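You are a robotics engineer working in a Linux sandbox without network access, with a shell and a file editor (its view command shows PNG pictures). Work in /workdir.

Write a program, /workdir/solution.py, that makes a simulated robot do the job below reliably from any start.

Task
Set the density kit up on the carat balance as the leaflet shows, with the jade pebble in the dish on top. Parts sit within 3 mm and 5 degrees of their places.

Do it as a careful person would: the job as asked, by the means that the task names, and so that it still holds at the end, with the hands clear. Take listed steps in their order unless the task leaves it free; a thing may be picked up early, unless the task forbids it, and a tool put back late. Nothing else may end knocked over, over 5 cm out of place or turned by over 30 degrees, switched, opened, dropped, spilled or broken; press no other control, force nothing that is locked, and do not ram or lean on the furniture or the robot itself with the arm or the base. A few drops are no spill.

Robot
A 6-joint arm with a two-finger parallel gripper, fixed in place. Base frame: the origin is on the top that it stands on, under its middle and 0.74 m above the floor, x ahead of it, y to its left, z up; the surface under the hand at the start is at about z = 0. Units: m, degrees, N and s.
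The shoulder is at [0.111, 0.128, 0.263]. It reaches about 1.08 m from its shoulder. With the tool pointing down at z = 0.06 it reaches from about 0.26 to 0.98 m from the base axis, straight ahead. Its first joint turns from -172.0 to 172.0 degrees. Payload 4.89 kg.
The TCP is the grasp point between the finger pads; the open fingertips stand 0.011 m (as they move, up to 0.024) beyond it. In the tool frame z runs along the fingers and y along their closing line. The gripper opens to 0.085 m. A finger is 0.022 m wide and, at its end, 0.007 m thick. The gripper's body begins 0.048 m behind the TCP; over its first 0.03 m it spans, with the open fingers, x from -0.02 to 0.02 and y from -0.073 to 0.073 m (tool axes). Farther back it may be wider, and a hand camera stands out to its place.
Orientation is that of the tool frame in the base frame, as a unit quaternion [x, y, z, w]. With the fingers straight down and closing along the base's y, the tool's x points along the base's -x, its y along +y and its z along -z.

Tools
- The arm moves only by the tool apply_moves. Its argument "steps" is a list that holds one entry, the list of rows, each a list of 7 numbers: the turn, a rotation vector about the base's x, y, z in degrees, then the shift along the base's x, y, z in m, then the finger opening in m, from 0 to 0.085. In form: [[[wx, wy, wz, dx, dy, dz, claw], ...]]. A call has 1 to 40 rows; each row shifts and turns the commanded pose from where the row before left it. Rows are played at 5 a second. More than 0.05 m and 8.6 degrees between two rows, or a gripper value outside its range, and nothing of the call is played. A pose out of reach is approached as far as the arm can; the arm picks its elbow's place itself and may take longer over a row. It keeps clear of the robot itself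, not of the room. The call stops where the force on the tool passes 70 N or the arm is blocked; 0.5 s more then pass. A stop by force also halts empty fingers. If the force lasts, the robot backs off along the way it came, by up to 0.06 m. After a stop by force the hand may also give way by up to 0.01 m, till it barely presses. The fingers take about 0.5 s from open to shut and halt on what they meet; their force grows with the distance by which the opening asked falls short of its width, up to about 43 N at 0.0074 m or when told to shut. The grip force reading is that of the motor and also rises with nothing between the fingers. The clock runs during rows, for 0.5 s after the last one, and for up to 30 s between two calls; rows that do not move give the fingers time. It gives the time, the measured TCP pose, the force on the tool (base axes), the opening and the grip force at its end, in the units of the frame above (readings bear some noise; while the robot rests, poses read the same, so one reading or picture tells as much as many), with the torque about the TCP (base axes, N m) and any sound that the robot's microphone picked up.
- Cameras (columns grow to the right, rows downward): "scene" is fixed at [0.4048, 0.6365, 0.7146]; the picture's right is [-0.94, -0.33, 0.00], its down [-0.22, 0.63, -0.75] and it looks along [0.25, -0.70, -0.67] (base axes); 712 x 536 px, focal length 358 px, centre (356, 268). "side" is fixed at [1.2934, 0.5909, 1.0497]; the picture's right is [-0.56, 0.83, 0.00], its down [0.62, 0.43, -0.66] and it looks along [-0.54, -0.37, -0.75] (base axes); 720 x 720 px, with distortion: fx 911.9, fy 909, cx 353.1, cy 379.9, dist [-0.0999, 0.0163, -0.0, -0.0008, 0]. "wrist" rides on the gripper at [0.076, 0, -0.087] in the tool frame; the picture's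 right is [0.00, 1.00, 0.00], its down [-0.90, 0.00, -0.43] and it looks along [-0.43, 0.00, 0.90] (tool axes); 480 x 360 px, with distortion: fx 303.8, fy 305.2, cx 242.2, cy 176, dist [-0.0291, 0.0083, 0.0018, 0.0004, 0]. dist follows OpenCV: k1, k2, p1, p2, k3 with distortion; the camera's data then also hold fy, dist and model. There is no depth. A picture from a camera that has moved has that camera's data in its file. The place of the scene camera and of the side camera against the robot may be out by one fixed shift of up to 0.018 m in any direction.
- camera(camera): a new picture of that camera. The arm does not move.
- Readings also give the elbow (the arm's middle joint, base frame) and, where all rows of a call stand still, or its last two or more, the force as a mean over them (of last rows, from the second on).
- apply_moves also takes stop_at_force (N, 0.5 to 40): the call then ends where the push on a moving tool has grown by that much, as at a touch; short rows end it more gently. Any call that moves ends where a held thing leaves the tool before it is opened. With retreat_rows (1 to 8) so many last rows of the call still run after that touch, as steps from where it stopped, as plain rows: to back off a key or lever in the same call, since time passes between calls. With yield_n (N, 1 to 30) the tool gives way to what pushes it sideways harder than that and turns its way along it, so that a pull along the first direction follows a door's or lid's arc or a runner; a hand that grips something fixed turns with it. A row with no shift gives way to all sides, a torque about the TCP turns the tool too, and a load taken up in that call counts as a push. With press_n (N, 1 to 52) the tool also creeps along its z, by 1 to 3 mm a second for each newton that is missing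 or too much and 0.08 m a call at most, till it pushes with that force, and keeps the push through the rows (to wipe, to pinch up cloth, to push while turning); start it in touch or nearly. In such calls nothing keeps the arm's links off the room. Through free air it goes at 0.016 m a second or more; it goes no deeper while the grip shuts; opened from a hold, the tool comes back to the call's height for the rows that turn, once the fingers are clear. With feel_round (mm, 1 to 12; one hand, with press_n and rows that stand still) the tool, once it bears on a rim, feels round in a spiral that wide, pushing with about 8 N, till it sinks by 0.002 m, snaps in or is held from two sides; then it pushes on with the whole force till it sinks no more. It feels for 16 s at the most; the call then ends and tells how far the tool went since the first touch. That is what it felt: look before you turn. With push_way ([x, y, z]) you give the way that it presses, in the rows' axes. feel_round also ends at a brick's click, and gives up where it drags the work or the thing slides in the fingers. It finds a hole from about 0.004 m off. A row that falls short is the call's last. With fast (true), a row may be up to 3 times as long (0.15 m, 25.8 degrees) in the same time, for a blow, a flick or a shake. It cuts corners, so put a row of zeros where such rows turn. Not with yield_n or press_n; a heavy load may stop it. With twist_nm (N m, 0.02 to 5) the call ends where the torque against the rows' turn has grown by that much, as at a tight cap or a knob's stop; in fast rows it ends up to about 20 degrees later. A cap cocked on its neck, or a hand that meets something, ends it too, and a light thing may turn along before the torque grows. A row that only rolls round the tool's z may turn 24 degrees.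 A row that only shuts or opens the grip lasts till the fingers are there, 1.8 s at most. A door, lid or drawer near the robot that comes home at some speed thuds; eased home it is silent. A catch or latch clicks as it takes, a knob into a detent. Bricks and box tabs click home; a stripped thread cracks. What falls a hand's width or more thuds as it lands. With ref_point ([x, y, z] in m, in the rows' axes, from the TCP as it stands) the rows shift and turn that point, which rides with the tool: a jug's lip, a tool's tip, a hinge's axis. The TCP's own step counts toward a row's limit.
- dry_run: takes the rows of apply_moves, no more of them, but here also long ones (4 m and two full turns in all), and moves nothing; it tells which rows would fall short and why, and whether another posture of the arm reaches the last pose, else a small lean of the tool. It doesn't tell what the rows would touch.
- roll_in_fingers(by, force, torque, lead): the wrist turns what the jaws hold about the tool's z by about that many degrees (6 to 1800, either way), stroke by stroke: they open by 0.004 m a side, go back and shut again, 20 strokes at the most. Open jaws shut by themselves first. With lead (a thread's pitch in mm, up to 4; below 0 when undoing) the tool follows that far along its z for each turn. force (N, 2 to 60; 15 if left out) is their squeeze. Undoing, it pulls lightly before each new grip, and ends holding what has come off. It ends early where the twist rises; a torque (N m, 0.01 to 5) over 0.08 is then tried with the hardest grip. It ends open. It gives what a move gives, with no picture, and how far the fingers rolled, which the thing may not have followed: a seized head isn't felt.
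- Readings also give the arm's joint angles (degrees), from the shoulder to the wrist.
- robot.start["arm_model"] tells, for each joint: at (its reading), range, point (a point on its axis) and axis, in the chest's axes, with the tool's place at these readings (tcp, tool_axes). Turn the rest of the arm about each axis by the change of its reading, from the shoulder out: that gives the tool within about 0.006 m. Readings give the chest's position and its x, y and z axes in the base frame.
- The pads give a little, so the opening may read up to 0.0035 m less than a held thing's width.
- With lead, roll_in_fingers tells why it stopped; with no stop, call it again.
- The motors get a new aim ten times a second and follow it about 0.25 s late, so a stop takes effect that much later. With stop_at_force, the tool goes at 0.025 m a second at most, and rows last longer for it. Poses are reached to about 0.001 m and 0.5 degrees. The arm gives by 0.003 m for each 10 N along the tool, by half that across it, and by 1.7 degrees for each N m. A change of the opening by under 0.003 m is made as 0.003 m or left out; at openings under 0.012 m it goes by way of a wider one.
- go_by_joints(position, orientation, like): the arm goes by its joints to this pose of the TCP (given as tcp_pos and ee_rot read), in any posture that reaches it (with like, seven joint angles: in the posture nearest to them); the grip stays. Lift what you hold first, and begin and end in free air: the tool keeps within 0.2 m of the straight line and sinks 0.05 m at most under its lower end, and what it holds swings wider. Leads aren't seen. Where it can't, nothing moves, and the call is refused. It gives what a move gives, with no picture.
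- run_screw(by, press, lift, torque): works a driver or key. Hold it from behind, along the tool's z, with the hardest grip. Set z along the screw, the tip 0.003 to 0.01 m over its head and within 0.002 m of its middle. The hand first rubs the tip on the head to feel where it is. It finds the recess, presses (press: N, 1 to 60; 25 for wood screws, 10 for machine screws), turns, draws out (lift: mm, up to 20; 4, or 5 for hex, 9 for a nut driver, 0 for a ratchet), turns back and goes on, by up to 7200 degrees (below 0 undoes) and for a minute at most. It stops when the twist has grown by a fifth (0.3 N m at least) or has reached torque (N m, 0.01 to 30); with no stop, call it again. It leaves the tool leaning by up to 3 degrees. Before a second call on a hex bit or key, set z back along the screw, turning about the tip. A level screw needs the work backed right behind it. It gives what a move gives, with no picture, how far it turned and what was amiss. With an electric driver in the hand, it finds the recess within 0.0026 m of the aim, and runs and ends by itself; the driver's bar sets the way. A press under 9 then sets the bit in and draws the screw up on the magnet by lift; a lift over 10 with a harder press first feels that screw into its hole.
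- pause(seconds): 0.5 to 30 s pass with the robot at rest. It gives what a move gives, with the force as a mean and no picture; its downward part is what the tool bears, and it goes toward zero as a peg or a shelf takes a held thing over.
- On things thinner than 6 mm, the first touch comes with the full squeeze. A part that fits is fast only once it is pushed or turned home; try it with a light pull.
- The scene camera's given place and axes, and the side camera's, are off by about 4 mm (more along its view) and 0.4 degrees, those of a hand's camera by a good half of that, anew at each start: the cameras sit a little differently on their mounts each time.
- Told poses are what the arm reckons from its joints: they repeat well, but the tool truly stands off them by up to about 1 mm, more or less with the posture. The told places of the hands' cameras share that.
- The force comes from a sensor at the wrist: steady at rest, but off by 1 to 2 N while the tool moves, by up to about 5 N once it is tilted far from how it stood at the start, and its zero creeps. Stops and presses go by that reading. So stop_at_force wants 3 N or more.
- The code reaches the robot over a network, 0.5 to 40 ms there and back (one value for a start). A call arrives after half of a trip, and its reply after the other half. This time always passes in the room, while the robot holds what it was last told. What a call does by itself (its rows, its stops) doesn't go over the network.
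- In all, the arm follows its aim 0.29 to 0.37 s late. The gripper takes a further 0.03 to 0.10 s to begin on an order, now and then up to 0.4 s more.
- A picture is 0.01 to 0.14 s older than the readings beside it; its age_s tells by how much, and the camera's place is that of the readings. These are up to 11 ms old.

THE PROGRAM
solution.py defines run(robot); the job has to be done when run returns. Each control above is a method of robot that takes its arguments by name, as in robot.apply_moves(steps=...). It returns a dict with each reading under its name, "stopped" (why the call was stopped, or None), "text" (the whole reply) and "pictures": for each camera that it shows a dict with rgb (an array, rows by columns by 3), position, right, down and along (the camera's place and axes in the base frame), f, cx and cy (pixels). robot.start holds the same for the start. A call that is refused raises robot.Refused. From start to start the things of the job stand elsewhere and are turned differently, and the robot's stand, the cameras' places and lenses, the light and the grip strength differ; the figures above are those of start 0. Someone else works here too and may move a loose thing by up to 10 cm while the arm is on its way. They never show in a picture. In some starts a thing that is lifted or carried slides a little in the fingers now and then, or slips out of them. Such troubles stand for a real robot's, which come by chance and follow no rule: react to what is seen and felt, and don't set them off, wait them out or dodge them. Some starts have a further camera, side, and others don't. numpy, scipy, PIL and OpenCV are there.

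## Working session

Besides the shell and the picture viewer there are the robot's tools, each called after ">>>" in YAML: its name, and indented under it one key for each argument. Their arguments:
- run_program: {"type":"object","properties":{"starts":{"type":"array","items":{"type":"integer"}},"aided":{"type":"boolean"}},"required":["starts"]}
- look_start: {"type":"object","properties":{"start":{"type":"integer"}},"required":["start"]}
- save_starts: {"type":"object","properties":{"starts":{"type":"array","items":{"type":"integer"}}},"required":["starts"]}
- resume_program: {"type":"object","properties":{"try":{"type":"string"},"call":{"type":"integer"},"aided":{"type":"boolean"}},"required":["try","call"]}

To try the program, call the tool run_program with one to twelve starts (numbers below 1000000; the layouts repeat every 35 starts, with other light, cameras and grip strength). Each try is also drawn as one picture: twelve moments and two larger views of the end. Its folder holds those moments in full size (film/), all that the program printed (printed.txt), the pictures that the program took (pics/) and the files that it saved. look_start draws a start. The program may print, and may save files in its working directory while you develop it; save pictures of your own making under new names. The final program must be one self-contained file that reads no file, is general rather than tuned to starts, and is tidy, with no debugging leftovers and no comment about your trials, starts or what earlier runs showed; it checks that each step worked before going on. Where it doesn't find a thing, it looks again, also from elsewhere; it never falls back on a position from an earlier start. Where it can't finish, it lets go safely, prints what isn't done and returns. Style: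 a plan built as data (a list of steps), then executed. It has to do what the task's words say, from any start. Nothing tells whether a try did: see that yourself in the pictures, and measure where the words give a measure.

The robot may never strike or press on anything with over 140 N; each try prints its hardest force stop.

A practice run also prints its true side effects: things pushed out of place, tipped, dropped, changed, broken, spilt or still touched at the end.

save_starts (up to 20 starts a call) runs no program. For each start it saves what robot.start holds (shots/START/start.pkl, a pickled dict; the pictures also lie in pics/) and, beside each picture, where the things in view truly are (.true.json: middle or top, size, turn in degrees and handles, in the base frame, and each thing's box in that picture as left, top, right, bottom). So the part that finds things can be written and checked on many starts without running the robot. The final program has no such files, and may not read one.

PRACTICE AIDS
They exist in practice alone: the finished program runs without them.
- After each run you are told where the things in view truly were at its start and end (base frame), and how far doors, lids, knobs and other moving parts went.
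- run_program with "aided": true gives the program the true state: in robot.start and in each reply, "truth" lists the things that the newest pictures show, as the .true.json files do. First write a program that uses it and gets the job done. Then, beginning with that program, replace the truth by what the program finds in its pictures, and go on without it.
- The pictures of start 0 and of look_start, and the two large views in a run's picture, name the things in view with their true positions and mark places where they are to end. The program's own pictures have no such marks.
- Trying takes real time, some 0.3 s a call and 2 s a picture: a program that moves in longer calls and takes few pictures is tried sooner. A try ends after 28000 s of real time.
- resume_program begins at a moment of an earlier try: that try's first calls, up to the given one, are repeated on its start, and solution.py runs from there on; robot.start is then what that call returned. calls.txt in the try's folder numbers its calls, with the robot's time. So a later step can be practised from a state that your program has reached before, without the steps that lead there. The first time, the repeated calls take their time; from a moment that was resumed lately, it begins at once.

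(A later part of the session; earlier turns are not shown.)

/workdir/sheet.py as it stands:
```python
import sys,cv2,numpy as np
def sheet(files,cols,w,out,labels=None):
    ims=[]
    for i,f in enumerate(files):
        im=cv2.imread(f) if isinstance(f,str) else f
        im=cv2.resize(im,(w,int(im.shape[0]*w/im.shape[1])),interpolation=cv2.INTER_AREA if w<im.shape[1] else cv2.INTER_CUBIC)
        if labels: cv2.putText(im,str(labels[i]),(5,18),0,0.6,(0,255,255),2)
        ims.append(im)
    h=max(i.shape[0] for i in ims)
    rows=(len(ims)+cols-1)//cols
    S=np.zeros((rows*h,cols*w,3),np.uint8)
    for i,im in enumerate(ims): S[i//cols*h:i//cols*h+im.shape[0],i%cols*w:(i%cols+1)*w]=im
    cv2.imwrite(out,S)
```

```bash
cd /workdir && cat src/e_search.py src/f_rig.py src/g_plan.py
```

```text
class Sweep:
    """Searches a patch of the table for a shape, by how well its marks run along the edges of several views."""

    def __init__(self, views, origin, x, y, cell):
        self.views, self.origin, self.cell, self.layers = views, origin, cell, {}
        self.grid = np.stack(np.meshgrid(np.arange(*x, cell), np.arange(*y, cell), [0.0]), -1)[:, :, 0]
        self.grain = []
        for view in views:
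            tone = cv2.GaussianBlur(np.sqrt(view.rgb.astype(np.float32) / 255 + 0.02), (0, 0), 1.0)
            gy, gx = np.gradient(tone, axis=(0, 1))
            xx, yy, xy = (gx * gx).sum(2), (gy * gy).sum(2), (gx * gy).sum(2)
            grain = np.dstack([xx - yy, 2 * xy]) / (xx + yy + 0.012 ** 2)[..., None] * view.free[..., None]
            blur = 0.4 * cell * view.focal[0] / max(view.eye[2] / max(-view.camera[2, 2], 0.4), 0.1)
            self.grain.append(cv2.GaussianBlur(grain.astype(np.float32), (0, 0), max(blur, 0.5)))

    def _layer(self, level):
        """At this level, per cell, the form that tells how well a 3D tangent runs along the pictures' edges."""
        if level not in self.layers:
            points = carry(self.origin, self.grid + UP * level * self.cell)
            total = np.zeros((6, *points.shape[:2]), np.float32)
            seen = np.full(points.shape[:2], 0.7, np.float32)
            for view, grain in zip(self.views, self.grain):
                pixels, local = view.project(points)
                shown = view.shows(pixels, local)
                c, s = np.moveaxis(sample(grain, pixels) * shown[..., None], -1, 0)
                right, down, along = (self.origin[:3, :3].T @ view.camera[:3, :3]).T
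                ray = (local[..., :2] / np.maximum(local[..., 2:], 0.03)).astype(np.float32)
                a = [right[i] - ray[..., 0] * along[i] for i in range(3)]
                b = [down[i] - ray[..., 1] * along[i] for i in range(3)]
                for k, (i, j) in enumerate(zip(*np.triu_indices(3))):
                    total[k] -= (c * (a[i] * a[j] - b[i] * b[j]) + s * (a[i] * b[j] + b[i] * a[j])) * (1 if i == j else 2)
                seen += shown
            self.layers[level] = total / seen
        return self.layers[level]

    def _tint(self, level, colour):
        """At this level, per cell, how much the pictures show of the colour."""
        if (level, colour) not in self.layers:
            points = carry(self.origin, self.grid + UP * level * self.cell)
            total, seen = 0.0, 0.7
            for view in self.views:
                pixels, local = view.project(points)
                shown = view.shows(pixels, local)
                total, seen = total + shown * sample(view.tint(colour), pixels), seen + shown
            self.layers[level, colour] = (total / seen).astype(np.float32)[None]
        return self.layers[level, colour]

    def best(self, shape, count, lie=np.eye(4), yaws=None, avoid=None):
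        """The likeliest poses of the shape, lying as given, that stand clear of the solids to avoid."""
        marks = shape.all_marks if tilt_of(lie) > 60 * DEG else shape.marks
        points, tangents = carry(lie, np.vstack([marks[:, :3], shape.skin])), marks[:, 3:] @ lie[:3, :3].T
        if yaws is None:
            period = shape.period if abs(lie[2, 2]) > 0.999 else 2 * PI
            yaws = np.arange(0, period + 1e-6, self.cell / np.hypot(*points[:, :2].T).max())
        rows, columns = self.grid.shape[:2]
        top, turn = np.full((rows, columns), -1.0, np.float32), np.zeros((rows, columns))
        for yaw in yaws:
            score = np.zeros((rows, columns), np.float32)
            cells = np.round(carry(flat(yaw=yaw), points) / self.cell).astype(int)
            for (dx, dy, level), t in itertools.zip_longest(cells, carry(flat(yaw=yaw), tangents)):
                if abs(dx) >= columns or abs(dy) >= rows:
                    continue
                into = score[max(-dy, 0):rows - max(dy, 0), max(-dx, 0):columns - max(dx, 0)]
                if t is None:
                    layer, weights = self._tint(level, shape.colour), [0.6 * len(tangents) / len(shape.skin)]
                else:
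                    layer, weights = self._layer(level), np.outer(t, t)[np.triu_indices(3)]
                for channel, weight in zip(layer, np.float32(weights)):
                    if abs(weight) > 0.05:
                        into += weight * channel[max(dy, 0):rows + min(dy, 0), max(dx, 0):columns + min(dx, 0)]
            turn[score > top] = yaw
            top = np.maximum(top, score)
        peaks = np.argwhere(top == ndimage.maximum_filter(top, 5))
        found = []
        for row, column in peaks[np.argsort(-top[tuple(peaks.T)])][:400]:
            T = self.origin @ flat(*self.grid[row, column], turn[row, column]) @ lie
            if avoid is None or avoid.distance(carry(T, shape.balls[:, :3])).min() > -0.003:
                found.append(T)
            if len(found) == count:
                break
        return found


def measure(name, T, views, slack=RESTING, others=None, **options):
    if name == PEBBLE:
        return fit_blob(SHAPES[name], T, views, slack, others)
    return fit(SHAPES[name], T, views, slack, others=others, **options)


def grope(name, T, views, slack, others, xs, ys, zs, tips):
    """The best fit from many starts round T: shifted along the axes, and tipped about the y axis."""
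    starts = [pose((x, y, z), (0, tip, 0)) @ T for x, y, z, tip in itertools.product(xs, ys, zs, tips)]
    rough = sorted((measure(name, start, views, slack, others, reaches=(8, 4, 2)) for start in starts), key=lambda f: -f.merit)
    return max((measure(name, found.pose, views, slack, others) for found in rough[:4]), key=lambda found: found.merit)


def search(name, sweep, others, avoid, yaws=None):
    """The best fit of the thing anywhere in the sweep: upright on the table if it is well seen so, else any way."""
    shape, fits = SHAPES[name], []
    for lie in shape.lies:
        guesses = sweep.best(shape, 4, lie, yaws, avoid)
        fits += [measure(name, T, sweep.views, RESTING, others) for T in guesses]
        if shape.lies[1:] and max((found.merit for found in fits), default=0) < 0.62:
            fits += [measure(name, T, sweep.views, LOOSE, others, reaches=(10, 8, 6, 4, 3, 2, 1.5)) for T in guesses]
            for found in fits[len(fits) - len(guesses):]:
                found.support -= 0.05
        if max((found.merit for found in fits), default=0) > 0.58:
            break
    return max(fits, key=lambda found: found.merit, default=Fit(np.eye(4), 0.0, 0.0))


def balance_likeness(T, view):
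    """How well brightness and blueness round pose T follow the balance: white case, dark panel, blue top round it."""
    panel = [(x, 0.0962 + 0.053 * share, 0.058 - 0.0284 * share, light, blue)
             for x, share, light, blue in [(x, 0.35, 0.6, -0.3) for x in np.linspace(-0.035, 0.035, 6)]
             + [(x, share, 0.15, 0.3) for x in np.linspace(-0.07, 0.07, 10) for share in (0.75, 0.9)]
             + [(x, 0.35, 0.45, 1.3) for x in (-0.07, -0.063, 0.063, 0.07)]]
    top = [(x, y, PLATE_TOP, 0.85, 0) for x in np.linspace(-0.07, 0.07, 5) for y in (-0.075, 0.072, 0.087)]
    top += [(x, y, PLATE_TOP, 0.85, 0) for x in (-0.07, 0.07) for y in (-0.04, 0, 0.04)]
    slots = [(x, y, 0.065, 0.35, 0) for x in (-0.02, 0, 0.02) for y in (-0.053, -0.041, 0.041, 0.053)]
    table = [(x, y, 0, 0.45, 1) for x in (-0.15, 0.15) for y in np.linspace(0, 0.16, 5)]
    table += [(x, 0.21, 0, 0.45, 1) for x in np.linspace(-0.09, 0.09, 5)]
    spots = np.array(panel + top + slots + table)
    pixels, local = view.project(carry(T, spots[:, :3]))
    shown = view.shows(pixels, local)
    if shown.mean() < 0.6:
        return 0.0
    colour = sample(view.rgb, pixels[None, shown])[0].astype(float)
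    seen = colour.mean(1), (colour[:, 2] - colour[:, 0]) / (colour.sum(1) + 60)
    return np.mean([np.nan_to_num(np.corrcoef(seen[k], spots[shown, 3 + k])[0, 1]) for k in (0, 1)])


def spot_balance(view):
    """Poses at which one far view may show the balance, with a score, the best first."""
    shape = SHAPES[BALANCE]
    guesses = Sweep([view], np.eye(4), (-1.0, 1.0), (-1.0, 1.0), 0.008).best(shape, 300)
    guesses += [T @ flat(yaw=PI) for T in guesses]
    guesses.sort(key=lambda T: -balance_likeness(T, view))
    fits = [fit(shape, T, [view], RESTING * (1, 1, 20, 1, 1, 1), (4, 3, 2, 2, 1.5)) for T in guesses[:12]]
    return sorted(((f.support * balance_likeness(f.pose, view), f.pose) for f in fits), key=lambda pair: -pair[0])


# ---------------------------------------------------------------- moving and looking

TABLE = box(span(2), span(2), (-0.1, 0))
TRAVEL, CARRY, NEAR, CREEP = 0.04, 0.025, 0.005, 0.0006
MARGIN = 0.022


def told_pose(reply):
    return pose(reply['tcp_pos'], Rotation.from_quat(reply['ee_rot']).as_rotvec())


def apart(A, B):
    """The distance and the angle between two poses."""
    return np.linalg.norm(A[:3, 3] - B[:3, 3]), np.linalg.norm(rotvec(A[:3, :3] @ B[:3, :3].T))


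def heights(balls, T):
    """The lowest and the highest point of the balls at pose T."""
    z = carry(T, balls[:, :3])[:, 2]
    return (z - balls[:, 3]).min(), (z + balls[:, 3]).max()


class Rig:
    """The robot, with what it knows of the things round it. Speeds are in metres a row."""

    def __init__(self, robot):
        self.robot, self.arm = robot, Arm(robot.start)
        self.tool, self.width, self.claw = told_pose(robot.start), robot.start['gripper_width'], OPEN
        self.told_mount = inverse(self.tool) @ camera_pose(robot.start['pictures']['wrist'])
        self.mount = self.told_mount.copy()
        self.room, self.unseen, self.places, self.seated = list(STAND), [], {}, []
        self.held, self.in_hand, self.stopped = None, np.eye(4), None

    def things(self, without=(), opaque=False):
        return [solid for name, T in self.places.items() if name not in without
                for solid in placed(SHAPES[name].blockers if opaque else SHAPES[name].solids, T)]

    def solids(self, without=()):
        return self.room + self.unseen + self.things(without)

    def roof(self):
        """The height of the tallest loose thing. The hand travels above it, as such things may get moved."""
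        loose = {FRAME, REST} - {self.held, *self.seated}
        return max(heights(SHAPES[name].balls, np.eye(4))[1] for name in loose)

    def obstacles(self):
        return Solids([box(span(2), span(2), (-0.1, self.roof()))] + self.solids())

    def blockers(self, without=()):
        load = placed(SHAPES[self.held].blockers, self.tool @ self.in_hand) if self.held not in (None, *without) else []
        return Solids(STAND + load + self.things(without, opaque=True))

    def balls(self):
        hand = hand_balls(np.clip(self.width, 0, OPEN))
        return np.vstack([hand, moved_balls(SHAPES[self.held].balls, self.in_hand)]) if self.held else hand

    def play(self, poses, rest=2, **options):
        """Sends one row a pose, then rows that stand still. True if nothing stopped them."""
        chain = [self.tool, *poses]
        rows = [[*rotvec(B[:3, :3] @ A[:3, :3].T) / DEG, *(B[:3, 3] - A[:3, 3]), self.claw] for A, B in zip(chain, chain[1:])]
        rows += [[0] * 6 + [self.claw]] * rest
        for part in np.array_split(np.array(rows, float), 1 + (len(rows) - 1) // 40):
            reply = self.robot.apply_moves(steps=[part.tolist()], **options)
            self.tool, self.width, self.stopped = told_pose(reply), reply['gripper_width'], reply['stopped']
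            self.note('reply', '', reply)
            if self.stopped:
                return False
        return True

    def follow(self, path, speed, **options):
        if not self.play(timed(path, speed), **options) or apart(self.tool, path[-1])[0] > 0.008:
            raise Trouble(f'the arm stopped short of its aim ({self.stopped})')

    def move(self, B, speed=NEAR, **options):
        self.follow(line(self.tool, B), speed, **options)

    def settle(self, B, point=(0, 0, 0), tries=8):
        """Brings the tool to B more closely than one move does; this point of the tool counts most."""
        for attempt in range(tries):
            error = carry(B, point) - carry(self.tool, point)
            turned = apart(self.tool, B)[1] > (0.3 + 0.1 * attempt) * DEG
            if np.linalg.norm(error * (1, 1, 0.3)) < (0.4 + 0.05 * attempt) * MM and not turned:
                break
            goal = B if turned else shifted(self.tool, error)
            self.play([between(self.tool, goal, share) for share in (0.5, 1)])

    def grip(self, opening):
        self.claw = float(np.clip(opening, 0, OPEN))
        self.play([], rest=5)

    def raised(self, T, rise):
        """The tool pose that much above T, or as far above it as the arm reaches."""
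        column = np.array([shifted(T, UP * h) for h in np.linspace(0, max(rise, 0), 20)])
        return column[np.logical_and.accumulate(self.arm.solve(column[1:])[1]).sum()]

    def overhead(self, T, rise=0.0):
        """The tool pose from which to travel: above T by this rise at least, and clear of the roof."""
        return self.raised(T, max(rise, self.roof() + MARGIN + 0.002 - heights(self.balls(), T)[0]))

    def ascend(self, B):
        if B[2, 3] > self.tool[2, 3] + 0.003:
            self.move(B, CARRY / 2 if self.held else CARRY)

    def way(self, B):
        """The lowest path to B that keeps the margin from the obstacles, but for its two ends; else None."""
        A, balls, solids = self.tool, self.balls(), self.obstacles()
        ends = self.arm.clearance([A, B], balls, solids)
        lowest = min(self.arm.wrist(A)[2], self.arm.wrist(B)[2])
        for inner, height in itertools.product((0.0, 0.4), [None, *np.arange(lowest, 0.85, 0.02)]):
            path = line(A, B) if height is None else self.arm.route(A, B, height, inner)
            stack = np.array(path)
            wanted = np.minimum.reduce([np.full(len(path), MARGIN)] + [
                gap - MM + 0.1 * np.linalg.norm(stack[:, :3, 3] - end[:3, 3], axis=1) for gap, end in zip(ends, (A, B))])
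            roll = self.arm.solve(stack)[0][:, [0, 5]]
            if len(path) > 1 and np.abs(np.diff(roll, axis=0)).max() < 30 * DEG and all(
                    (self.arm.clearance(stack[first::4], balls, solids) >= wanted[first::4]).all()
                    for first in (2, 0, 1, 3) if first < len(path)):
                return path
        return None

    def travel(self, B):
        """Takes the tool to B over everything in between. False if there is no free way."""
        self.ascend(self.overhead(self.tool))
        path = self.way(B)
        if path is not None:
            self.follow(path, CARRY if self.held else TRAVEL)
        return path is not None

    def go(self, B):
        if not self.travel(B):
            raise Trouble('no free way was found for the arm')

    def look(self):
        picture = self.robot.camera(camera='wrist')['pictures']['wrist']
        self.tool[:3, :3] = (camera_pose(picture) @ inverse(self.told_mount))[:3, :3]
        view = View(picture, self.tool.copy(), self.mount, np.clip(self.width, 0, OPEN))
        view.cover(np.c_[self.arm.solve(self.tool[None])[3][0], np.full(5, 0.075)])
        return view

    def look_round(self, points, distance, count, without=(), taken=()):
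        """Views of the points from so many sides, clear of the things in between and unlike those taken."""
        points = np.atleast_2d(points)
        target = points.mean(0)
        gaze = self.mount[:3, :3] @ unit(np.array([0, -0.08, 1]))
        poses = []
        for yaw, pitch, far in itertools.product(np.arange(12) * 30 * DEG, (0, 15 * DEG, -15 * DEG), (1, 1.25, 1.45, 1.7)):
            T = tool_pose((0, 0, 0), yaw, pitch)
            poses.append((shifted(T, target - T[:3, :3] @ (far * distance * gaze + self.mount[:3, 3])), far, pitch))
        stack = np.array([T for T, _, _ in poses])
        eyes = (stack @ self.mount)[:, :3, 3]
        blockers, rolls = self.blockers(without), self.arm.solve(stack)[0][:, 5]
        merit = np.array([-3 * blockers.hide(eye, points).mean() - 1.5 * (far - 1) - 0.5 * abs(pitch)
                          for eye, (_, far, pitch) in zip(eyes, poses)])
        merit[self.arm.clearance(stack, self.balls(), self.obstacles()) < 0.02] = -np.inf
        views = []
        while len(views) < count and np.isfinite(merit).any():
            unlike = [np.linalg.norm(unit(eyes - target) - unit(view.eye - target), axis=1) for view in (*taken, *views)]
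            turn = np.abs(rolls - self.arm.solve(self.tool[None])[0][0, 5])
            best = np.argmax(merit - 0.15 * turn + 2 * np.min([np.full(len(eyes), 0.6), *unlike], 0))
            merit[best] = -np.inf
            if self.travel(stack[best]):
                views.append(self.look())
        return views

    def note(self, *what):
        pass


# ---------------------------------------------------------------- the plan

@dataclass(frozen=True)
class Site:
    """A place where a part can be gripped, in its own frame.

    across is the heading of the closing line, bite how far the fingertips pass the point.
    """
    point: tuple
    across: float
    width: float
    bite: float
    cost: float = 0.0


@dataclass(frozen=True)
class Step:
    """Puts a part onto another, with its origin at this height on the other's axis.

    entry is how far above its seat the part meets its pins, slots or rim, and meets at what height of its own.
    squeeze is how far the jaws are told to close beyond its width, drop from how high it is let go.
    """
    words: str
    part: str
    onto: str
    height: float
    entry: float
    sites: list
    meets: float = 0.0
    squeeze: float = 0.008
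    drop: float = 0.0006


def all_round(height, width, bite, cost=lambda across: 0.0):
    return [Site((0, 0, height), across, width, bite, cost(across)) for across in np.arange(12) * PI / 12]


PLAN = [
    Step("the frame onto the pan's pins", FRAME, BALANCE, PAN_TOP, 0.013,
         [Site((s * 0.0538, 0, 0.112), 0, 0.0078, 0.014) for s in SIDES]
         + [Site((s * 0.0538, 0, z), 0, 0.0078, 0.004, 1 + 10 * z) for s in SIDES for z in (0.05, 0.08, 0.112)]
         + [Site((s * 0.0538, 0, 0.112), PI / 2, 0.0134, 0.014, 0.6) for s in SIDES]),
    Step('the bridge into the two slots', BRIDGE, BALANCE, PLATE_TOP, 0.006,
         [Site((0, s * 0.035, 0.026), 0, 0.0576, 0.011) for s in SIDES]),
    Step("the cup into the bridge's ring", CUP, BRIDGE, DECK_TOP, 0.005, all_round(0.057, 0.051, 0.013), squeeze=0.003),
    Step("the hanger onto the frame's pins", HANGER, FRAME, POST_TOP - BAR_UNDER, 0.014,
         [Site((x, 0, 0.093), PI / 2, 0.0176, 0.009, 20 * abs(x)) for x in (0, -0.02, 0.02)]
         + [Site((0, 0, 0.055), 0, 0.0055, 0.006, 1.0), Site((0, 0, 0.0042), 0, 0.032, 0.004, 1.0)], meets=BAR_UNDER),
    Step("the dish onto the hanger's pin", DISH, HANGER, BAR_TOP, 0.008,
         all_round(0.017, 0.0458, 0.009) + all_round(0, 0.026, 0.006, lambda across: 0.5)),
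    Step('the pebble into the dish', PEBBLE, DISH, DISH_FLOOR, 0.0,
         all_round(0.009, 0.024, 0.005, lambda across: abs(np.cos(across))), squeeze=0.012, drop=0.007),
]


@dataclass
class Grip:
    """The tool's pose on a part, in the part's frame, and the jaws' opening before and on it."""
    pose: np.ndarray
    width: float
    opening: float
    cost: float

    def hand(self):
        """Balls that cover the hand with the jaws open, and its fingers when they are on the part."""
        shut = hand_balls(self.width)
        return np.vstack([hand_balls(self.opening), shut[shut[:, 2] > -0.02]])


def grips_on(step, T):
    """The grips that the part's sites offer as it stands or lies at pose T."""
    for site, side, pitch, room in itertools.product(step.sites, (0, PI), np.arange(-60, 61, 15) * DEG, (0.026, 0.012)):
        closing = T[:3, :3] @ (np.cos(site.across + side), np.sin(site.across + side), 0)
        if abs(closing[2]) > 0.2:
            continue
        heading = np.arctan2(closing[1], closing[0]) - PI / 2
        tool = flat(*carry(T, site.point), heading) @ pose(turn=(np.arcsin(closing[2]), 0, 0)) @ tool_pose((0, 0, 0), 0, pitch)
        toward_corner = max(0.011 - site.bite, 0) * np.clip(pitch / (30 * DEG), -1, 1)
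        tool = tool @ pose((toward_corner, 0, site.bite - fingertip(site.width)))
        hides_seat = carry(inverse(tool) @ T, SHAPES[step.part].middle)[0] > 0.025
        cost = site.cost + 0.4 * (room < 0.02) + 1.0 * hides_seat
        yield Grip(inverse(T) @ tool, site.width, min(site.width + room, OPEN), cost)
```

```bash
cd /workdir && cat src/h_find.py src/i_pick.py
```

```text
# ---------------------------------------------------------------- finding the things

FOUND = 0.45
SEATED = np.array([0.003, 0.003, 0.003, 2 * DEG, 2 * DEG, 3 * DEG])


def misfit(name, T, seat):
    """How far the part at T is from this seat, sideways, in height and in angle; turns that leave it alike don't count."""
    shape, error = SHAPES[name], inverse(seat) @ T
    shift = carry(error, shape.middle) - shape.middle
    turn = abs(wrap(yaw_of(error) * 2 * PI / shape.period)) * shape.period / (2 * PI) if shape.period else 0.0
    return np.hypot(*shift[:2]), abs(shift[2]), max(turn, tilt_of(error))


def slack_at(T):
    return RESTING if tilt_of(T) < 1.5 * DEG and abs(T[2, 3]) < 0.002 else LOOSE


class Finder(Rig):
    """Keeps track of where the things are. bench is the pose that the table's things are laid out from."""

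    def __init__(self, robot):
        super().__init__(robot)
        self.bench, self.lost = np.eye(4), set()

    def find_balance(self):
        """Spots the balance in the scene camera, and makes sure of it with the hand camera."""
        pictures = self.robot.start['pictures']
        for attempt in range(3):
            score, T = spot_balance(View(pictures['scene']))[0]
            if score > 0.33 or attempt == 2:
                break
            self.move(self.arm.drawn_in(self.tool, 0.4 - 0.05 * attempt, 0.1), TRAVEL)
            pictures = self.robot.camera(camera='scene')['pictures']
        self.ascend(self.raised(self.tool, 0.33 - self.tool[2, 3]))
        self.unseen = [box(span(2), span(2), (0, 0.27))]
        views = self.look_round(carry(T, (0, 0.02, 0.05)), 0.42, 3)
        shape = SHAPES[BALANCE]
        sweep = Sweep(views, flat(*T[:2, 3], 0, yaw_of(T)), span(0.25), span(0.25), 0.005)
        guesses = [guess for turn in (0, PI) for guess in sweep.best(shape, 2, yaws=turn + np.arange(-3, 3.1, 1.5) * DEG)]
        T = max((fit(shape, guess, views) for guess in guesses), key=lambda found: found.merit).pose
        found = fit(shape, T, views, reaches=(6, 6, 4, 3, 2, 1.5, 1.5), mount=self.mount)
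        if found.merit < 0.5:
            raise Unable("the balance isn't to be seen")
        self.bench = self.places[BALANCE] = found.pose
        self.room.append(box(span(2), (-1, -0.41), (0, 2), self.bench))
        return views

    def look_over_table(self, taken, spots=(-0.3, 0.3), depth=0.03, count=3):
        spots = sorted((carry(self.bench, (u, depth, 0.03)) for u in spots), key=lambda p: np.linalg.norm(p - self.tool[:3, 3]))
        return [view for spot in spots for view in self.look_round(spot, 0.42, count, taken=taken)]

    def table_sweep(self, views):
        return Sweep(views, self.bench, span(0.6), (-0.33, 0.28), 0.005)

    def seek(self, name, *sweeps):
        """Searches the sweeps for a thing, and notes its place if it is there."""
        yaws = np.arange(-24, 25, 1.2) * DEG if name == LEAFLET else None
        others, avoid = self.blockers([name]), Solids(STAND + self.things([name]))
        found = max((search(name, sweep, others, avoid, yaws) for sweep in sweeps), key=lambda found: found.merit)
        self.note('seek', name, found)
        if found.merit >= FOUND:
            self.places[name] = found.pose
        return found.merit >= FOUND

    def survey(self):
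        """Finds every thing on the table from above, and sets the hand camera's mount right on the balance."""
        views = self.find_balance()
        self.unseen = [box(span(2), (-0.41, -0.05), (0, 0.27), self.bench), box(span(2), (-0.05, 0.3), (0, 0.16), self.bench)]
        views += self.look_over_table([])
        self.places[BALANCE] = fit(SHAPES[BALANCE], self.bench, views, reaches=(4, 3, 2, 1.5, 1.5), mount=self.mount).pose
        missing = [LEAFLET, REST, BRIDGE, HANGER, FRAME, PEBBLE, DISH, CUP]
        for depth in (0.15, -0.1, None):
            sweep = self.table_sweep(views)
            missing = [name for name in missing if not self.seek(name, sweep)]
            if not missing or depth is None:
                break
            views += self.look_over_table(views, (-0.35, 0, 0.35), depth, 2)
        self.unseen = [] if LEAFLET in self.places else self.unseen[:1]
        close = self.look_round(carry(self.bench, (0, 0, PAN_TOP)), 0.2, 4, [BALANCE])
        found = fit(SHAPES[BALANCE], self.places[BALANCE], close + views[:3], reaches=(6, 4, 3, 2, 1.5, 1.5, 1.5),
                    others=self.blockers([BALANCE]), mount=self.mount)
        self.note('calibrate', BALANCE, found)
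        self.places[BALANCE] = found.pose
        self.refresh(views)

    def refresh(self, views, without=()):
        """Fits the loose things in these views anew, and marks those as lost that are no longer where they were."""
        for name, T in list(self.places.items()):
            if name in (BALANCE, *without, *self.seated):
                continue
            found = measure(name, T, views, slack_at(T), self.blockers([name]))
            if found.merit > 0.55 and found.seen > 1:
                self.places[name] = found.pose
            elif found.seen > 0.6 and found.support * min(1.0, found.tinted + 0.4) < 0.38:
                self.note('gone', name, found)
                self.lost.add(name)

    def look_at(self, name, count=2):
        points = carry(self.places[name], SHAPES[name].marks[::5, :3])
        return self.look_round(points, 0.2 + 0.4 * np.ptp(points[:, 2]), count, [name])

    def find_again(self, name):
        """Looks for a thing that isn't where it was: round that place first, then all over the table."""
        def top(views):
            return Sweep(views, self.places[BALANCE] @ flat(z=PLATE_TOP), span(0.15), span(0.15), 0.004)

        self.lost.discard(name)
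        if name in self.places:
            centre = carry(self.places[name], SHAPES[name].middle) * (1, 1, 0)
            views = self.look_round(centre + 0.03 * UP, 0.38, 4, [name])
            near = Sweep(views, shifted(self.bench, centre - self.bench[:3, 3]), span(0.26), span(0.26), 0.004)
            if self.seek(name, near, top(views)):
                return True
        views = []
        for depth in (0.03, 0.15, -0.1):
            views += self.look_over_table(views, (-0.33, 0, 0.33), depth, 2)
            if self.seek(name, self.table_sweep(views), top(views)):
                return True
        return False

    def locate(self, name):
        """Measures a part that isn't seated from close by, and finds the things again that have gone from their places."""
        for attempt in range(3):
            if (attempt or name in self.lost or name not in self.places) and not self.find_again(name):
                break
            views = self.look_at(name, 2 if slack_at(self.places[name]) is RESTING else 4)
            T, others = self.places[name], self.blockers([name])
            found = measure(name, T, views, slack_at(T), others, reaches=(10, 6, 4, 3, 2, 1.5, 1.5))
            if found.merit < FOUND and T[2, 3] > 0.03:
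                found = grope(name, T, views, LOOSE, others, span(0.006), span(0.006), (0, 0.007, 0.014), (0,))
            self.note('locate', name, found)
            if found.merit >= FOUND:
                self.places[name] = found.pose
                self.refresh(views, [name])
                for other in sorted(self.lost):
                    self.find_again(other)
                return
        raise Unable(f"the {name} isn't to be seen")

    def confirm(self, name):
        """Makes sure in a new picture that the part and its neighbours are still in their places. Returns its pose."""
        T, views = self.places[name], [self.look()]
        found = measure(name, T, views, slack_at(T) * (0.2, 0.2, 0.02, 0.1, 0.1, 0.2), self.blockers([name]))
        self.note('hover', name, found)
        if found.seen > 0.15 and (found.support < 0.42 or misfit(name, found.pose, T)[0] > 0.004):
            self.lost.add(name)
        self.refresh(views, [name])
        if self.lost:
            raise Trouble(f"the {' and the '.join(sorted(self.lost))} can't be seen in the same place any more")
        return T if name == PEBBLE else found.pose

    def is_seated(self, step, views):
        """Whether the views show the part on its seat; None if they show too little of it."""
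        name, seat = step.part, self.places[step.onto] @ flat(z=step.height)
        found = measure(name, self.places[name], views, SEATED, self.blockers([name]))
        sideways, height, angle = misfit(name, found.pose, seat)
        self.note('seated', name, found, np.array([sideways / MM, height / MM, angle / DEG]).round(2))
        if found.merit < FOUND:
            return None if found.seen < 0.3 else False
        self.places[name] = found.pose
        if name == PEBBLE:
            return sideways < 0.012 and height < 0.005
        return sideways < 0.0026 and height < 0.0025 and angle < 4 * DEG


# ---------------------------------------------------------------- choosing a grip

class Picker(Finder):
    """Chooses grips and places that leave room for the hand and the arm."""

    def rise(self, name, T):
        """How far the part at T has to go up to be above the things near it."""
        near = np.vstack([moved_balls(SHAPES[other].balls, P) for other, P in self.places.items() if other not in (name, LEAFLET)])
        near = near[np.linalg.norm(near[:, :2] - carry(T, SHAPES[name].middle)[:2], axis=1) < 0.16]
        return max((near[:, 2] + near[:, 3]).max(initial=0) + 0.02 - heights(SHAPES[name].balls, T)[0], 0.03)

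    @staticmethod
    def over(name, T, tool):
        """How far the tool has to go up for its fingers to be above the part at T."""
        return max(heights(SHAPES[name].balls, T)[1] + 0.04 - tool[2, 3], 0.045)

    def column_cost(self, name, T, grip, solids):
        """What speaks against taking the tool straight up from the part at T with this grip; inf if it can't be done."""
        tool = T @ grip.pose
        lean = np.arccos(np.clip(-tool[2, 2], -1, 1))
        if lean > 62 * DEG or abs(tool[2, 1]) > 0.3:
            return np.inf
        hand = grip.hand
        if heights(hand, tool)[0] < 0.001:
            return np.inf
        column = np.array([shifted(tool, UP * h) for h in np.linspace(0, max(self.rise(name, T), self.over(name, T, tool)), 14)])
        joints, fine, links, _ = self.arm.solve(column)
        if not fine.all() or heights(links[0], np.eye(4))[0] < 0.015:
            return np.inf
        gap = self.arm.clearance(column, hand, solids).min()
        if gap < 0.002:
            return np.inf
        stretch = max(0.0, 1 - joints[:, 2].min() / (35 * DEG))
        roll = max(0.0, np.abs(joints[:, 5]).max() / PI - 0.8)
        return (lean / (25 * DEG)) ** 2 + 1.5 * max(0.0, 1 - gap / 0.015) + 2 * stretch + roll

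    def grips(self, step):
        """The grips that can be had on the part where it is, as pairs (cost, grip), the best first."""
        name, T = step.part, self.places[step.part]
        solids, own = Solids(self.solids([name])), Solids(SHAPES[name].solids)

        def gap(grip, opening, lifts):
            hand = moved_balls(hand_balls(opening), grip.pose)
            return min((own.distance(hand[:, :3] + lift * T[2, :3]) - hand[:, 3]).min() for lift in lifts)

        picks = [(grip.cost + self.column_cost(name, T, grip, solids), grip) for grip in grips_on(step, T)
                 if gap(grip, grip.opening, (0, 0.015, 0.03, 0.05)) > 0.0015 and gap(grip, grip.width + 0.004, (0,)) > -0.0015]
        return sorted((pair for pair in picks if np.isfinite(pair[0])), key=lambda pair: pair[0])

    def choose(self, name, T, grips, targets):
        """The best of the grips on the part at T that also serves at one of the targets, with that target; else None."""
        solids = Solids(self.solids([name]))
        best, choice = np.inf, None
        for cost, grip in grips:
            twist = flat(yaw=0 if SHAPES[name].period else -np.arctan2(grip.pose[1, 1], grip.pose[0, 1]))
            rolls = self.arm.solve(np.array([T] + [target @ twist for target in targets]) @ grip.pose)[0][:, 5]
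            for target, roll in zip(targets, rolls[1:]):
                total = cost + 0.1 * abs(roll - rolls[0])
                total += self.column_cost(name, target @ twist, grip, solids) if total < best else 0
                if total < best:
                    best, choice = total, (grip, target @ twist)
        return choice

    def seats(self, step):
        """The poses in which the part may be let go over its seat."""
        turns = np.arange(0, 2 * PI - 1e-6, SHAPES[step.part].period or 15 * DEG)
        return [self.places[step.onto] @ flat(z=step.height + step.drop, yaw=turn) for turn in turns]

    def free_spots(self, name, near, lie):
        """Poses in which to set a part down, lying as given, in the clearest places near this point."""
        grid = np.array([(u, v, 0.02) for u in np.arange(-0.42, 0.43, 0.03) for v in np.arange(-0.12, 0.19, 0.03)])
        grid = carry(self.bench, grid)
        plate, half, _ = STAND[0]
        room = Solids([(plate, half + 0.1 * UP, False)] + self.things([name])).distance(grid)
        worth = np.minimum(room, 0.11) - 0.1 * np.linalg.norm((grid - near)[:, :2], axis=1)
        need = np.linalg.norm(carry(lie, SHAPES[name].edges[:, :3])[:, :2], axis=1).max() + 0.015
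        spots = []
        for index in np.argsort(-worth):
            if room[index] > max(need, 0.06) and len(spots) < 4 and all(np.linalg.norm(grid[index] - s) > 0.1 for s in spots):
                spots.append(grid[index])
        lies = [lie] if tilt_of(lie) < 0.01 else [lie, SHAPES[name].laid(lie @ flat(yaw=PI))]
        return [flat(*spot[:2], 0, turn) @ one for spot in spots for one in lies for turn in np.arange(12) * PI / 6]

    @staticmethod
    def stopovers(name, T):
        """The ways to lay the part down that bring it nearer to upright than it is at T; at last the way it lies."""
        shape = SHAPES[name]
        nearer = [lie for lie in shape.lies[1:] + shape.tips if tilt_of(lie) < tilt_of(T) - 15 * DEG]
        return [np.eye(4), *sorted(nearer, key=tilt_of), shape.laid(T)]
```

```bash
cd /workdir && cat src/j_job.py src/x_debug.py
```

```text
# ---------------------------------------------------------------- doing the job

AS_GRIPPED = np.array([1.5 * MM, 1.0 * MM, 0.1 * MM, 0.2 * DEG, 0.2 * DEG, 1.0 * DEG])
SLID = np.array([0.004, 0.001, 0.004, 1.0 * DEG, 5 * DEG, 1.5 * DEG])
BEARER = np.array([MM, MM, 0.1 * MM, 0.03 * DEG, 0.03 * DEG, 0.3 * DEG])


def next_nudge(misses):
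    """The sideways offset from the measured seat that is likeliest to go in, given those that met the rim."""
    grid = np.stack(np.meshgrid(*[np.linspace(-3, 3, 31) * MM] * 2), -1)
    belief = np.exp(-0.5 * (grid ** 2).sum(2) / (0.9 * MM) ** 2)
    for miss in misses:
        belief *= 1 - 0.75 * np.exp(-(((grid - miss) ** 2).sum(2) / (1.1 * MM) ** 2) ** 2)
    return np.r_[grid.reshape(-1, 2)[np.argmax(ndimage.gaussian_filter(belief, 3))], 0]


class Job(Picker):
    """Moves the parts one by one."""

    def __init__(self, robot):
        super().__init__(robot)
        self.grasp, self.taken_from, self.held_width, self.anchor = None, np.eye(4), 0.0, np.eye(4)

    # ---- taking

    def take(self, step, grip):
        """Grips the part and lifts it clear of its neighbours."""
        name, T = step.part, self.places[step.part]
        over, rise = self.over(name, T, T @ grip.pose), self.rise(name, T)
        self.grip(grip.opening)
        self.go(self.overhead(T @ grip.pose, max(over, rise)))
        self.confirm(name)
        self.move(shifted(T @ grip.pose, UP * over), CARRY)
        T = self.confirm(name)
        self.settle(shifted(T @ grip.pose, UP * over), tries=1)
        if not self.play(timed(line(self.tool, T @ grip.pose), NEAR), stop_at_force=5):
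            raise Trouble(f'the fingers met something on their way down to the {name}')
        self.settle(T @ grip.pose, tries=2)
        self.grip(grip.width - step.squeeze)
        self.note('gripped', name, None)
        if not -0.006 < self.width - grip.width < 0.006 or self.width < self.claw + 0.0008:
            self.grip(grip.opening)
            raise Trouble(f"the jaws didn't close on the {name}")
        self.held, self.grasp, self.held_width, self.taken_from = name, grip, self.width, self.places.pop(name)
        self.anchor = inverse(self.tool) @ T
        self.anchor[1, 3] = inverse(grip.pose)[1, 3]
        self.in_hand = self.anchor
        start = self.tool.copy()
        self.move(shifted(start, UP * 0.015), NEAR / 2)
        self.ascend(self.overhead(start, rise))
        self.check_hand()

    def holding(self):
        return self.width > max(self.held_width - 0.004, self.claw + 0.0008)

    def check_hand(self):
        """Makes sure that the part is still in the fingers, and measures how it sits there. Returns the view."""
        if not self.holding():
            raise Trouble(f'the {self.held} is no longer in the fingers')
        view = self.look()
        name, near = self.held, copy.copy(view)
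        near.tool = np.eye(4)
        if name == PEBBLE:
            return view
        found = measure(name, self.anchor, [near], AS_GRIPPED, reaches=(8, 6, 4, 3, 2, 1.5, 1.5))
        slid = measure(name, found.pose, [near], SLID, reaches=(8, 6, 4, 3, 2, 1.5, 1.5))
        if slid.support < 0.6:
            slides = np.arange(-0.012, 0.0121, 0.004)
            other = grope(name, self.anchor, [near], SLID, None, slides, (0,), slides + 0.006, np.arange(-14, 15, 7) * DEG)
            slid = max(slid, other, key=lambda one: one.merit)
        self.note('in hand', name, found)
        self.note('in hand?', name, slid)
        if slid.support > max(found.support + 0.07, 0.45):
            found, self.anchor = slid, slid.pose
            self.note('event', name, 'slid')
        if found.support > 0.4:
            self.in_hand = found.pose
        return view

    # ---- putting

    def bring(self, place):
        """Moves the held part straight to this pose, if the hand has room there."""
        goal = place @ inverse(self.in_hand)
        if self.arm.clearance(line(self.tool, goal), self.grasp.hand, Solids([TABLE] + self.solids())).min() < -0.002:
            raise Trouble(f'the {self.held} has slid so far that the hand has no room')
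        self.move(goal, stop_at_force=8)

    def lower(self, place, force=4):
        """Lowers the held part straight down to the height of this pose. False if it touches before."""
        down = place[2, 3] - (self.tool @ self.in_hand)[2, 3]
        return self.play(timed(line(self.tool, shifted(self.tool, UP * down)), CREEP), stop_at_force=force)

    def aim_at(self, step, target):
        """The target, after the held part and the thing that is to bear it have been measured in one picture."""
        view, T = self.check_hand(), self.places[step.onto]
        found = fit(SHAPES[step.onto], T, [view], BEARER, (4, 3, 2, 1.5, 1.5), self.blockers([step.onto]))
        self.note('target', step.onto, found)
        if found.seen > 0.25 and found.support < 0.3:
            raise Trouble(f"the {step.onto} can't be seen in the same place any more")
        return found.pose @ inverse(T) @ target if found.seen > 0.1 and found.support > 0.45 else target

    def seat(self, step, target):
        """Lowers the held part onto its seat and lets go; where it meets a rim, tries a little to the side."""
        name, rise, misses = step.part, self.rise(step.part, target), []
        clear, joint = step.entry + 0.003, (0, 0, step.meets)
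        self.go(shifted(target, UP * rise) @ inverse(self.in_hand))
        self.aim_at(step, target)
        self.bring(shifted(target, UP * min(rise, step.entry + 0.015)))
        self.check_hand()
        while len(misses) < 10:
            self.bring(shifted(target, UP * clear))
            aim = self.aim_at(step, target)
            self.settle(shifted(aim, next_nudge(misses) + UP * clear) @ inverse(self.in_hand), carry(self.in_hand, joint))
            self.note('aligned', name, aim)
            for force in (4, 6, 6):
                before = self.tool[2, 3]
                home = self.lower(aim, force)
                self.note('lowered', name, aim)
                height = misfit(name, self.tool @ self.in_hand, aim)[1]
                if home or height < 0.0015 or before - self.tool[2, 3] < 0.0007:
                    break
            self.check_hand()
            sideways, height, angle = misfit(name, self.tool @ self.in_hand, aim)
            if sideways < 0.003 and height < max(0.002, 0.5 * step.entry) and angle < 4 * DEG:
                return self.release(shifted(aim, -UP * step.drop))
            self.note('event', name, f'not in: {sideways:.4f} {height:.4f} {angle / DEG:.1f}')
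            misses.append((carry(self.tool @ self.in_hand, joint) - carry(aim, joint))[:2])
            self.move(shifted(self.tool, UP * (clear + 0.001 - min(height, step.entry))), NEAR / 2)
        raise Trouble(f"the {name} doesn't go onto its seat")

    def set_down(self, place):
        """Lays the held part on the table and lets go."""
        self.go(self.overhead(place @ inverse(self.in_hand), self.rise(self.held, place)))
        self.check_hand()
        self.bring(shifted(place, UP * 0.012))
        self.check_hand()
        self.settle(shifted(place, UP * 0.008) @ inverse(self.in_hand), tries=2)
        self.lower(shifted(place, UP * -0.002))
        self.release(place)

    def release(self, T):
        name, self.held = self.held, None
        self.places[name] = T
        self.grip(self.grasp.opening)
        start = self.tool.copy()
        self.move(shifted(start, UP * 0.02), NEAR / 2)
        self.ascend(self.raised(start, self.over(name, T, start) + 0.01))
        self.grip(OPEN)

    # ---- after a trouble

    def withdraw(self):
        """Takes the tool straight up till the hand is above all that stands near it, and opens it if it is empty."""
        near = [heights(SHAPES[name].balls, T)[1] for name, T in self.places.items()
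                if name != LEAFLET and np.linalg.norm((T - self.tool)[:2, 3]) < 0.2]
        self.ascend(self.overhead(self.tool, max(near, default=0) + 0.04 - heights(self.balls(), self.tool)[0]))
        if not self.held:
            self.grip(OPEN)

    def free_hand(self):
        """Gets the hand clear, and sets down what it still holds."""
        self.play([], rest=4)
        if self.held and not self.holding():
            self.note('event', self.held, f'slipped {(self.tool @ self.in_hand)[:3, 3].round(3)}')
            self.places[self.held] = flat(*carry(self.tool @ self.in_hand, SHAPES[self.held].middle)[:2])
            self.lost.add(self.held)
            self.held = None
        self.withdraw()
        if self.held:
            self.check_hand()
            name, T = self.held, self.tool @ self.in_hand
            grips = [(0.0, Grip(inverse(self.in_hand), self.grasp.width, self.grasp.opening, 0.0))]
            for lie in [*self.stopovers(name, self.taken_from), SHAPES[name].laid(T)]:
                choice = self.choose(name, T, grips, self.free_spots(name, self.taken_from[:3, 3], lie))
                if choice:
                    return self.set_down(choice[1])
            raise Unable(f'there is no room to set the {name} down')

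    def let_go(self):
        """Ends with an empty hand that is clear of everything."""
        for _ in range(3):
            with contextlib.suppress(Trouble, Unable, self.robot.Refused):
                return self.free_hand()
        with contextlib.suppress(Trouble, self.robot.Refused):
            if self.held:
                self.play(timed(line(self.tool, shifted(self.tool, -UP * heights(self.balls(), self.tool)[0])), NEAR), stop_at_force=4)
                self.release(self.tool @ self.in_hand)

    # ---- the steps

    def move_part(self, step):
        """Takes the part to its seat (True); if no grip serves for that, to a free spot from where one may (False)."""
        name = step.part
        self.locate(name)
        T, grips = self.places[name], self.grips(step)
        choice = self.choose(name, T, grips, self.seats(step))
        if choice:
            self.note('chosen', name, choice[0])
            self.take(step, choice[0])
            self.seat(step, choice[1])
            return True
        for lie in self.stopovers(name, T):
            choice = self.choose(name, T, grips, self.free_spots(name, T[:3, 3], lie))
            if choice:
                self.note('event', name, choice[0], 'regrasp', tilt_of(lie) / DEG)
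                self.take(step, choice[0])
                self.set_down(choice[1])
                return False
        raise Unable(f'there is no room to grip the {name}')

    def review(self, plan):
        """Looks at the parts seated so far from the top down, and strikes off those that aren't on their seats."""
        while self.seated:
            step = plan[len(self.seated) - 1]
            if self.is_seated(step, self.look_at(step.part, 3)) is not False:
                return
            self.note('event', step.part, 'not seated')
            self.seated.pop()

    def carry_out(self, plan):
        tries, troubled = collections.Counter(), False
        while len(self.seated) < len(plan):
            step = plan[len(self.seated)]
            tries[step.part] += 1
            if tries[step.part] > 12:
                raise Unable(f"the {step.part} doesn't get onto its seat")
            try:
                if troubled:
                    self.free_hand()
                    self.review(plan)
                    troubled = False
                elif self.move_part(step):
                    self.seated.append(step.part)
                    self.review(plan)
            except Trouble as trouble:
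                print(f'{trouble}; trying again')
                self.note('trouble', step.part, '')
                troubled = True

    def inspect(self, plan):
        """The steps that a last look from all round doesn't show as done."""
        views = self.look_round(carry(self.places[BALANCE], (0, 0, 0.13)), 0.3, 4, self.seated)
        return [step for step in plan if self.is_seated(step, views) is False]


def run(robot):
    job = Job(robot)
    try:
        job.survey()
        job.carry_out(PLAN)
        undone = job.inspect(PLAN)
    except (Trouble, Unable, robot.Refused) as reason:
        print(f'Stopped: {reason}.')
        undone = PLAN[len(job.seated):]
    job.let_go()
    for step in undone:
        print(f'Not done: put {step.words}.')
    if not undone:
        print('The density kit is set up, with the pebble in the dish.')


import pickle, traceback, time
np.set_printoptions(suppress=True, linewidth=170)
LOG = []
_look = Rig.look
def look(self):
    v = _look(self)
    LOG.append(('view', {k: x for k, x in vars(v).items() if k != 'light'}, self.mount.copy(), dict(self.places), self.held, self.in_hand.copy(), self.width))
    return v
Rig.look = look
def short(T): return f'{(T[:3,3]*1000).round(1)} y{yaw_of(T)/DEG:.1f} t{tilt_of(T)/DEG:.1f}'
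def diff(A, B): return f'd{((A[:3,3]-B[:3,3])*1000).round(1)} r{(rotvec(A[:3,:3]@B[:3,:3].T)/DEG).round(1)}'
CALLS = [0]
def note(self, what, name, x, *more):
    if what == 'reply':
        self.reply = x; CALLS[0] += 1
        return
    n = sum(e[0] == 'view' for e in LOG)
    t = f'[{n-1}|{CALLS[0]+n}] {what} {name} '
    if isinstance(x, Fit):
        ref = self.anchor if what[:7] == 'in hand' else self.places.get(name)
        t += f's{x.support:.2f} n{x.seen:.1f} c{x.tinted:.1f} ' + (diff(x.pose, ref) if ref is not None and what not in ('seek','seated') else short(x.pose))
    elif isinstance(x, Grip):
        T = self.places[name] @ x.pose
        t += f'at {(x.pose[:3,3]*1000).round()} w{x.width} o{x.opening:.3f} lean {np.arccos(-T[2,2])/DEG:.0f} cost {x.cost:.1f}'
    elif what in ('aligned', 'lowered'):
        t += diff(self.tool @ self.in_hand, x) + f" F{self.reply.get('mean force', self.reply['force'])} {str(self.reply['stopped'])[:18]}"
    elif x is None:
        t += f"w{self.width} claw{self.claw:.4f} f{self.reply['gripper_force']} F{self.reply['force']}"
    else: t += str(x)
    if what == 'calibrate':
        X = inverse(MOUNT) @ self.mount; t += f' mount {(X[:3,3]*1000).round(1)} {(rotvec(X)/DEG).round(2)}'
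    t += ' '.join(['', *map(str, more)])
    LOG.append(('note', t, x.pose if isinstance(x, (Fit, Grip)) else x))
    open('notes.txt', 'a').write(t + '\n')
    if what in ('trouble', 'gone', 'event'): print(t)
Rig.note = note
_run = run
def run(robot):
    try: _run(robot)
    except Exception: print(traceback.format_exc()[-600:])
    pickle.dump(dict(log=LOG, start={k: v for k, v in robot.start.items() if k != 'pictures'}), open('log.pkl', 'wb'))
```

```bash
cd /workdir && cat dev.py show.py t_pick.py refine.py; ls; ls runs; df -h . | tail -1
```

```text
import pickle,sys,json,glob,os,time
for f in sorted(glob.glob('/workdir/src/[a-w]_*.py')): exec(compile(open(f).read(),f,'exec'))
from sheet import sheet
np.set_printoptions(suppress=True,linewidth=170)
def overlay(view,shape,T,others=None,z=3,pad=15,size=None):
    pts,pix,loc,n=project_edges(shape,T,view,unhidden(shape,T,view,others))
    im=cv2.resize(view.rgb[...,::-1],None,fx=z,fy=z,interpolation=cv2.INTER_CUBIC)
    if not len(pix): return im
    for u in pix: cv2.circle(im,(int(round(((u[0]+.5)*z-.5)*8)),int(round(((u[1]+.5)*z-.5)*8))),8,(0,255,255),-1,cv2.LINE_AA,3)
    c=(pix.min(0)+pix.max(0))/2*z; h=((pix.max(0)-pix.min(0)).max()/2+pad)*z
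    h=int(h); im=cv2.copyMakeBorder(im,h+9,h+9,h+9,h+9,0); c=c.astype(int)+h+9
    return im[c[1]-h:c[1]+h,c[0]-h:c[0]+h]
def shot_truth(s):
    T={}
    for f in glob.glob(f'/workdir/shots/{s}/pics/*.true.json'):
        for t in json.load(open(f))['things']: T[t['name']]=t
    return T
def bal_true(t): return flat(*t['centre'][:2],0,(t['yaw']-180)*DEG)@flat(0,-.032)

def revive(d,mount=None):
    v=View.__new__(View); v.__dict__.update(d)
    v.light=cv2.GaussianBlur((v.rgb.astype(np.float32)/255)**2.2,(0,0),0.7)
    if mount is not None: v.mount=mount
    return v
def load_survey(s):
    f=sorted(glob.glob(f'/workdir/runs/*_start{s}/survey.pkl'))[-1]
    d=pickle.load(open(f,'rb')); m=d['views'][0]['mount'].copy()
    d['views']=[revive(v,m) for v in d['views']]; d['scene']=revive(d['scene']); d['mount']=m
    arm=Arm(d['start'])
    for v in d['views']: v.cover(np.c_[arm.solve(v.tool[None])[3][0], np.full(5, 0.075)])
    return d
def bgr(v): return np.ascontiguousarray(v.rgb[...,::-1])
def load_log(run):
    d=pickle.load(open(glob.glob(f'/workdir/runs/{run}*/log.pkl')[0],'rb')); V=[]
    for e in d['log']:
        if e[0]=='view':
            v=revive(e[1],e[2]); v.places,v.held,v.in_hand,v.width=e[3:]; V.append(v)
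    return V,d
def full(v,items,z=2):
    im=cv2.resize(bgr(v),None,fx=z,fy=z,interpolation=cv2.INTER_CUBIC)
    for k,(n,T) in enumerate(items):
        oth=Solids([x for m,P in items if m!=n for x in placed(SHAPES[m].blockers,P)])
        pix=project_edges(SHAPES[n],T,v,unhidden(SHAPES[n],T,v,oth))[1]
        for u in pix: cv2.circle(im,(int(round(((u[0]+.5)*z-.5)*8)),int(round(((u[1]+.5)*z-.5)*8))),8,[(0,255,255),(0,0,255),(0,255,0),(255,0,255)][k%4],-1,cv2.LINE_AA,3)
    return im
def scene_of(v,names=None):
    it=[(v.held,v.tool@v.in_hand)] if v.held else []
    return it+[(n,T) for n,T in v.places.items() if names is None or n in names]
from dev import *
run=sys.argv[1]; V,d=load_log(run); idx=[int(a) for a in sys.argv[2:] if a.lstrip('-').isdigit()]; names=[a for a in sys.argv[2:] if not a.lstrip('-').isdigit()]
ims=[]
for i in idx:
    v=V[i]; nxt=V[min(i+1,len(V)-1)] if i>=0 else v
    it=([(v.held,v.tool@(nxt.in_hand if nxt.held==v.held else v.in_hand))] if v.held else [])+[(n,T) for n,T in v.places.items() if n in names]
    im=full(v,it,2 if len(idx)<=2 else 1) if len(idx)<=2 else cv2.resize(full(v,it,2),(480,360) if len(idx)>4 else (720,540),interpolation=cv2.INTER_AREA)
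    cv2.putText(im,str(i),(4,18),0,.6,(255,255,255),2); ims.append(im)
c=2 if len(idx)<=4 else 3
while len(ims)%c: ims.append(ims[0]*0)
cv2.imwrite('v/a.png',np.vstack([np.hstack(ims[i:i+c]) for i in range(0,len(ims),c)]))
from dev import *
class Fake:
    def __init__(s,k): s.start=pickle.load(open(f'shots/{k}/start.pkl','rb'))
V,d=load_log('010_start1')
j=Job(Fake(1)); j.places=dict(V[-1].places); j.bench=j.places[BALANCE]; j.seated=[FRAME,BRIDGE,CUP,HANGER]
out,t=pickle.load(open('runs/013_start1/out.pkl','rb')); W=[revive(o) for o in out]
t0=time.time()
sw=Sweep([W[i] for i in (0,2,4,13)],flat(.4,0),span(.2),span(.2),.004)
for lie in SHAPES[DISH].lies:
    print([(round(f.merit,2),f.pose[:3,3].round(3)) for f in (measure(DISH,T,sw.views,RESTING) for T in sw.best(SHAPES[DISH],2,lie))])
print(j.seek(DISH,sw), j.places[DISH][:3,3], tilt_of(j.places[DISH])/DEG, time.time()-t0)
def plan(step):
    t0=time.time(); name=step.part; T=j.places[name]; g=j.grips(step)
    c=j.choose(name,T,g,j.seats(step)); what='seat'
    if not c:
        for lie in j.stopovers(name,T):
            c=j.choose(name,T,g,j.free_spots(name,T[:3,3],lie)); what=f'tilt {tilt_of(lie)/DEG:.0f}'
            if c: break
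    print(name,f'tilt {tilt_of(T)/DEG:.0f}',len(g),'grips ->',what if c else None, *([f'w{c[0].width} lean {np.arccos(-(T@c[0].pose)[2,2])/DEG:.0f} -> {np.arccos(-(c[1]@c[0].pose)[2,2])/DEG:.0f}'] if c else []),f'{time.time()-t0:.1f}s')
plan(PLAN[4])
base={n:T for n,T in j.places.items() if n!=DISH}
for k,step in enumerate(PLAN):
    for lie in SHAPES[step.part].lies:
        for yaw in (0.3,1.9):
            j.places={n:T for n,T in base.items() if n in (BALANCE,LEAFLET,REST,*[s.part for s in PLAN[:k]])}
            if k==5: j.places[DISH]=base[HANGER]@flat(z=BAR_TOP)
            j.seated=[s.part for s in PLAN[:k]]
            j.places[step.part]=flat(.38,.08,0,yaw)@lie
            plan(step)
from dev import *
def refine(build,p,sets,rounds=3,step=0.3,only=None):
    """sets: list of [views, T, slack]"""
    p=dict(p)
    for r in range(rounds):
        sh=build(p)
        for s in sets: s[1]=fit(sh,s[1],s[0],s[2],(3,2,1.5,1.5)).pose
        def score(q):
            sh=build(q); tot=[]
            for views,T,_ in sets:
                for v in views:
                    pts,pix,loc,n=project_edges(sh,T,v,unhidden(sh,T,v,None))
                    if len(pts)<5: continue
                    o,st=nearest_edges(v,pix,n,2)
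                    tot.append(np.mean(st*np.exp(-.5*(o/.6)**2)))
            return np.mean(tot)
        best=score(p)
        for k in only or p:
            for sg in (1,-1):
                while True:
                    q=dict(p); q[k]=round(p[k]+sg*step,2); s=score(q)
                    if s>best: best,p=s,q
                    else: break
        print(round(best,3),p,flush=True); step=max(step*.6,.1)
    return p
def close(a,b):
    d=pickle.load(open('runs/006_start0/out.pkl','rb')); m=load_log('010_start0')[0][-1].mount
    return [View(e['pic'],e['tool'],m,e['w']) for e in d[a:b]]
build.sh
dev.py
dims.py
dims2.py
dims3.py
ed.py
g.py
old
pics
refine.py
runs
sheet.py
shots
show.py
solution.py
src
start0
summ.py
summ.txt
t1.py
t_bal.py
t_col.py
t_det.py
t_pick.py
t_scene.py
tri.py
v
v1.py
003_start30
004_start0
005_start0
006_start0
007_start1
007_start13
007_start3
008_start0
008_start10
008_start11
008_start12
008_start14
008_start2
008_start4
008_start42
008_start5
008_start6
008_start8
008_start9
009_start0
010_start0
010_start1
011_start0
012_start1
013_start1
014_start0
014_start1
014_start13
014_start2
/dev/vda        252G  2.5G   79G   4% /
```

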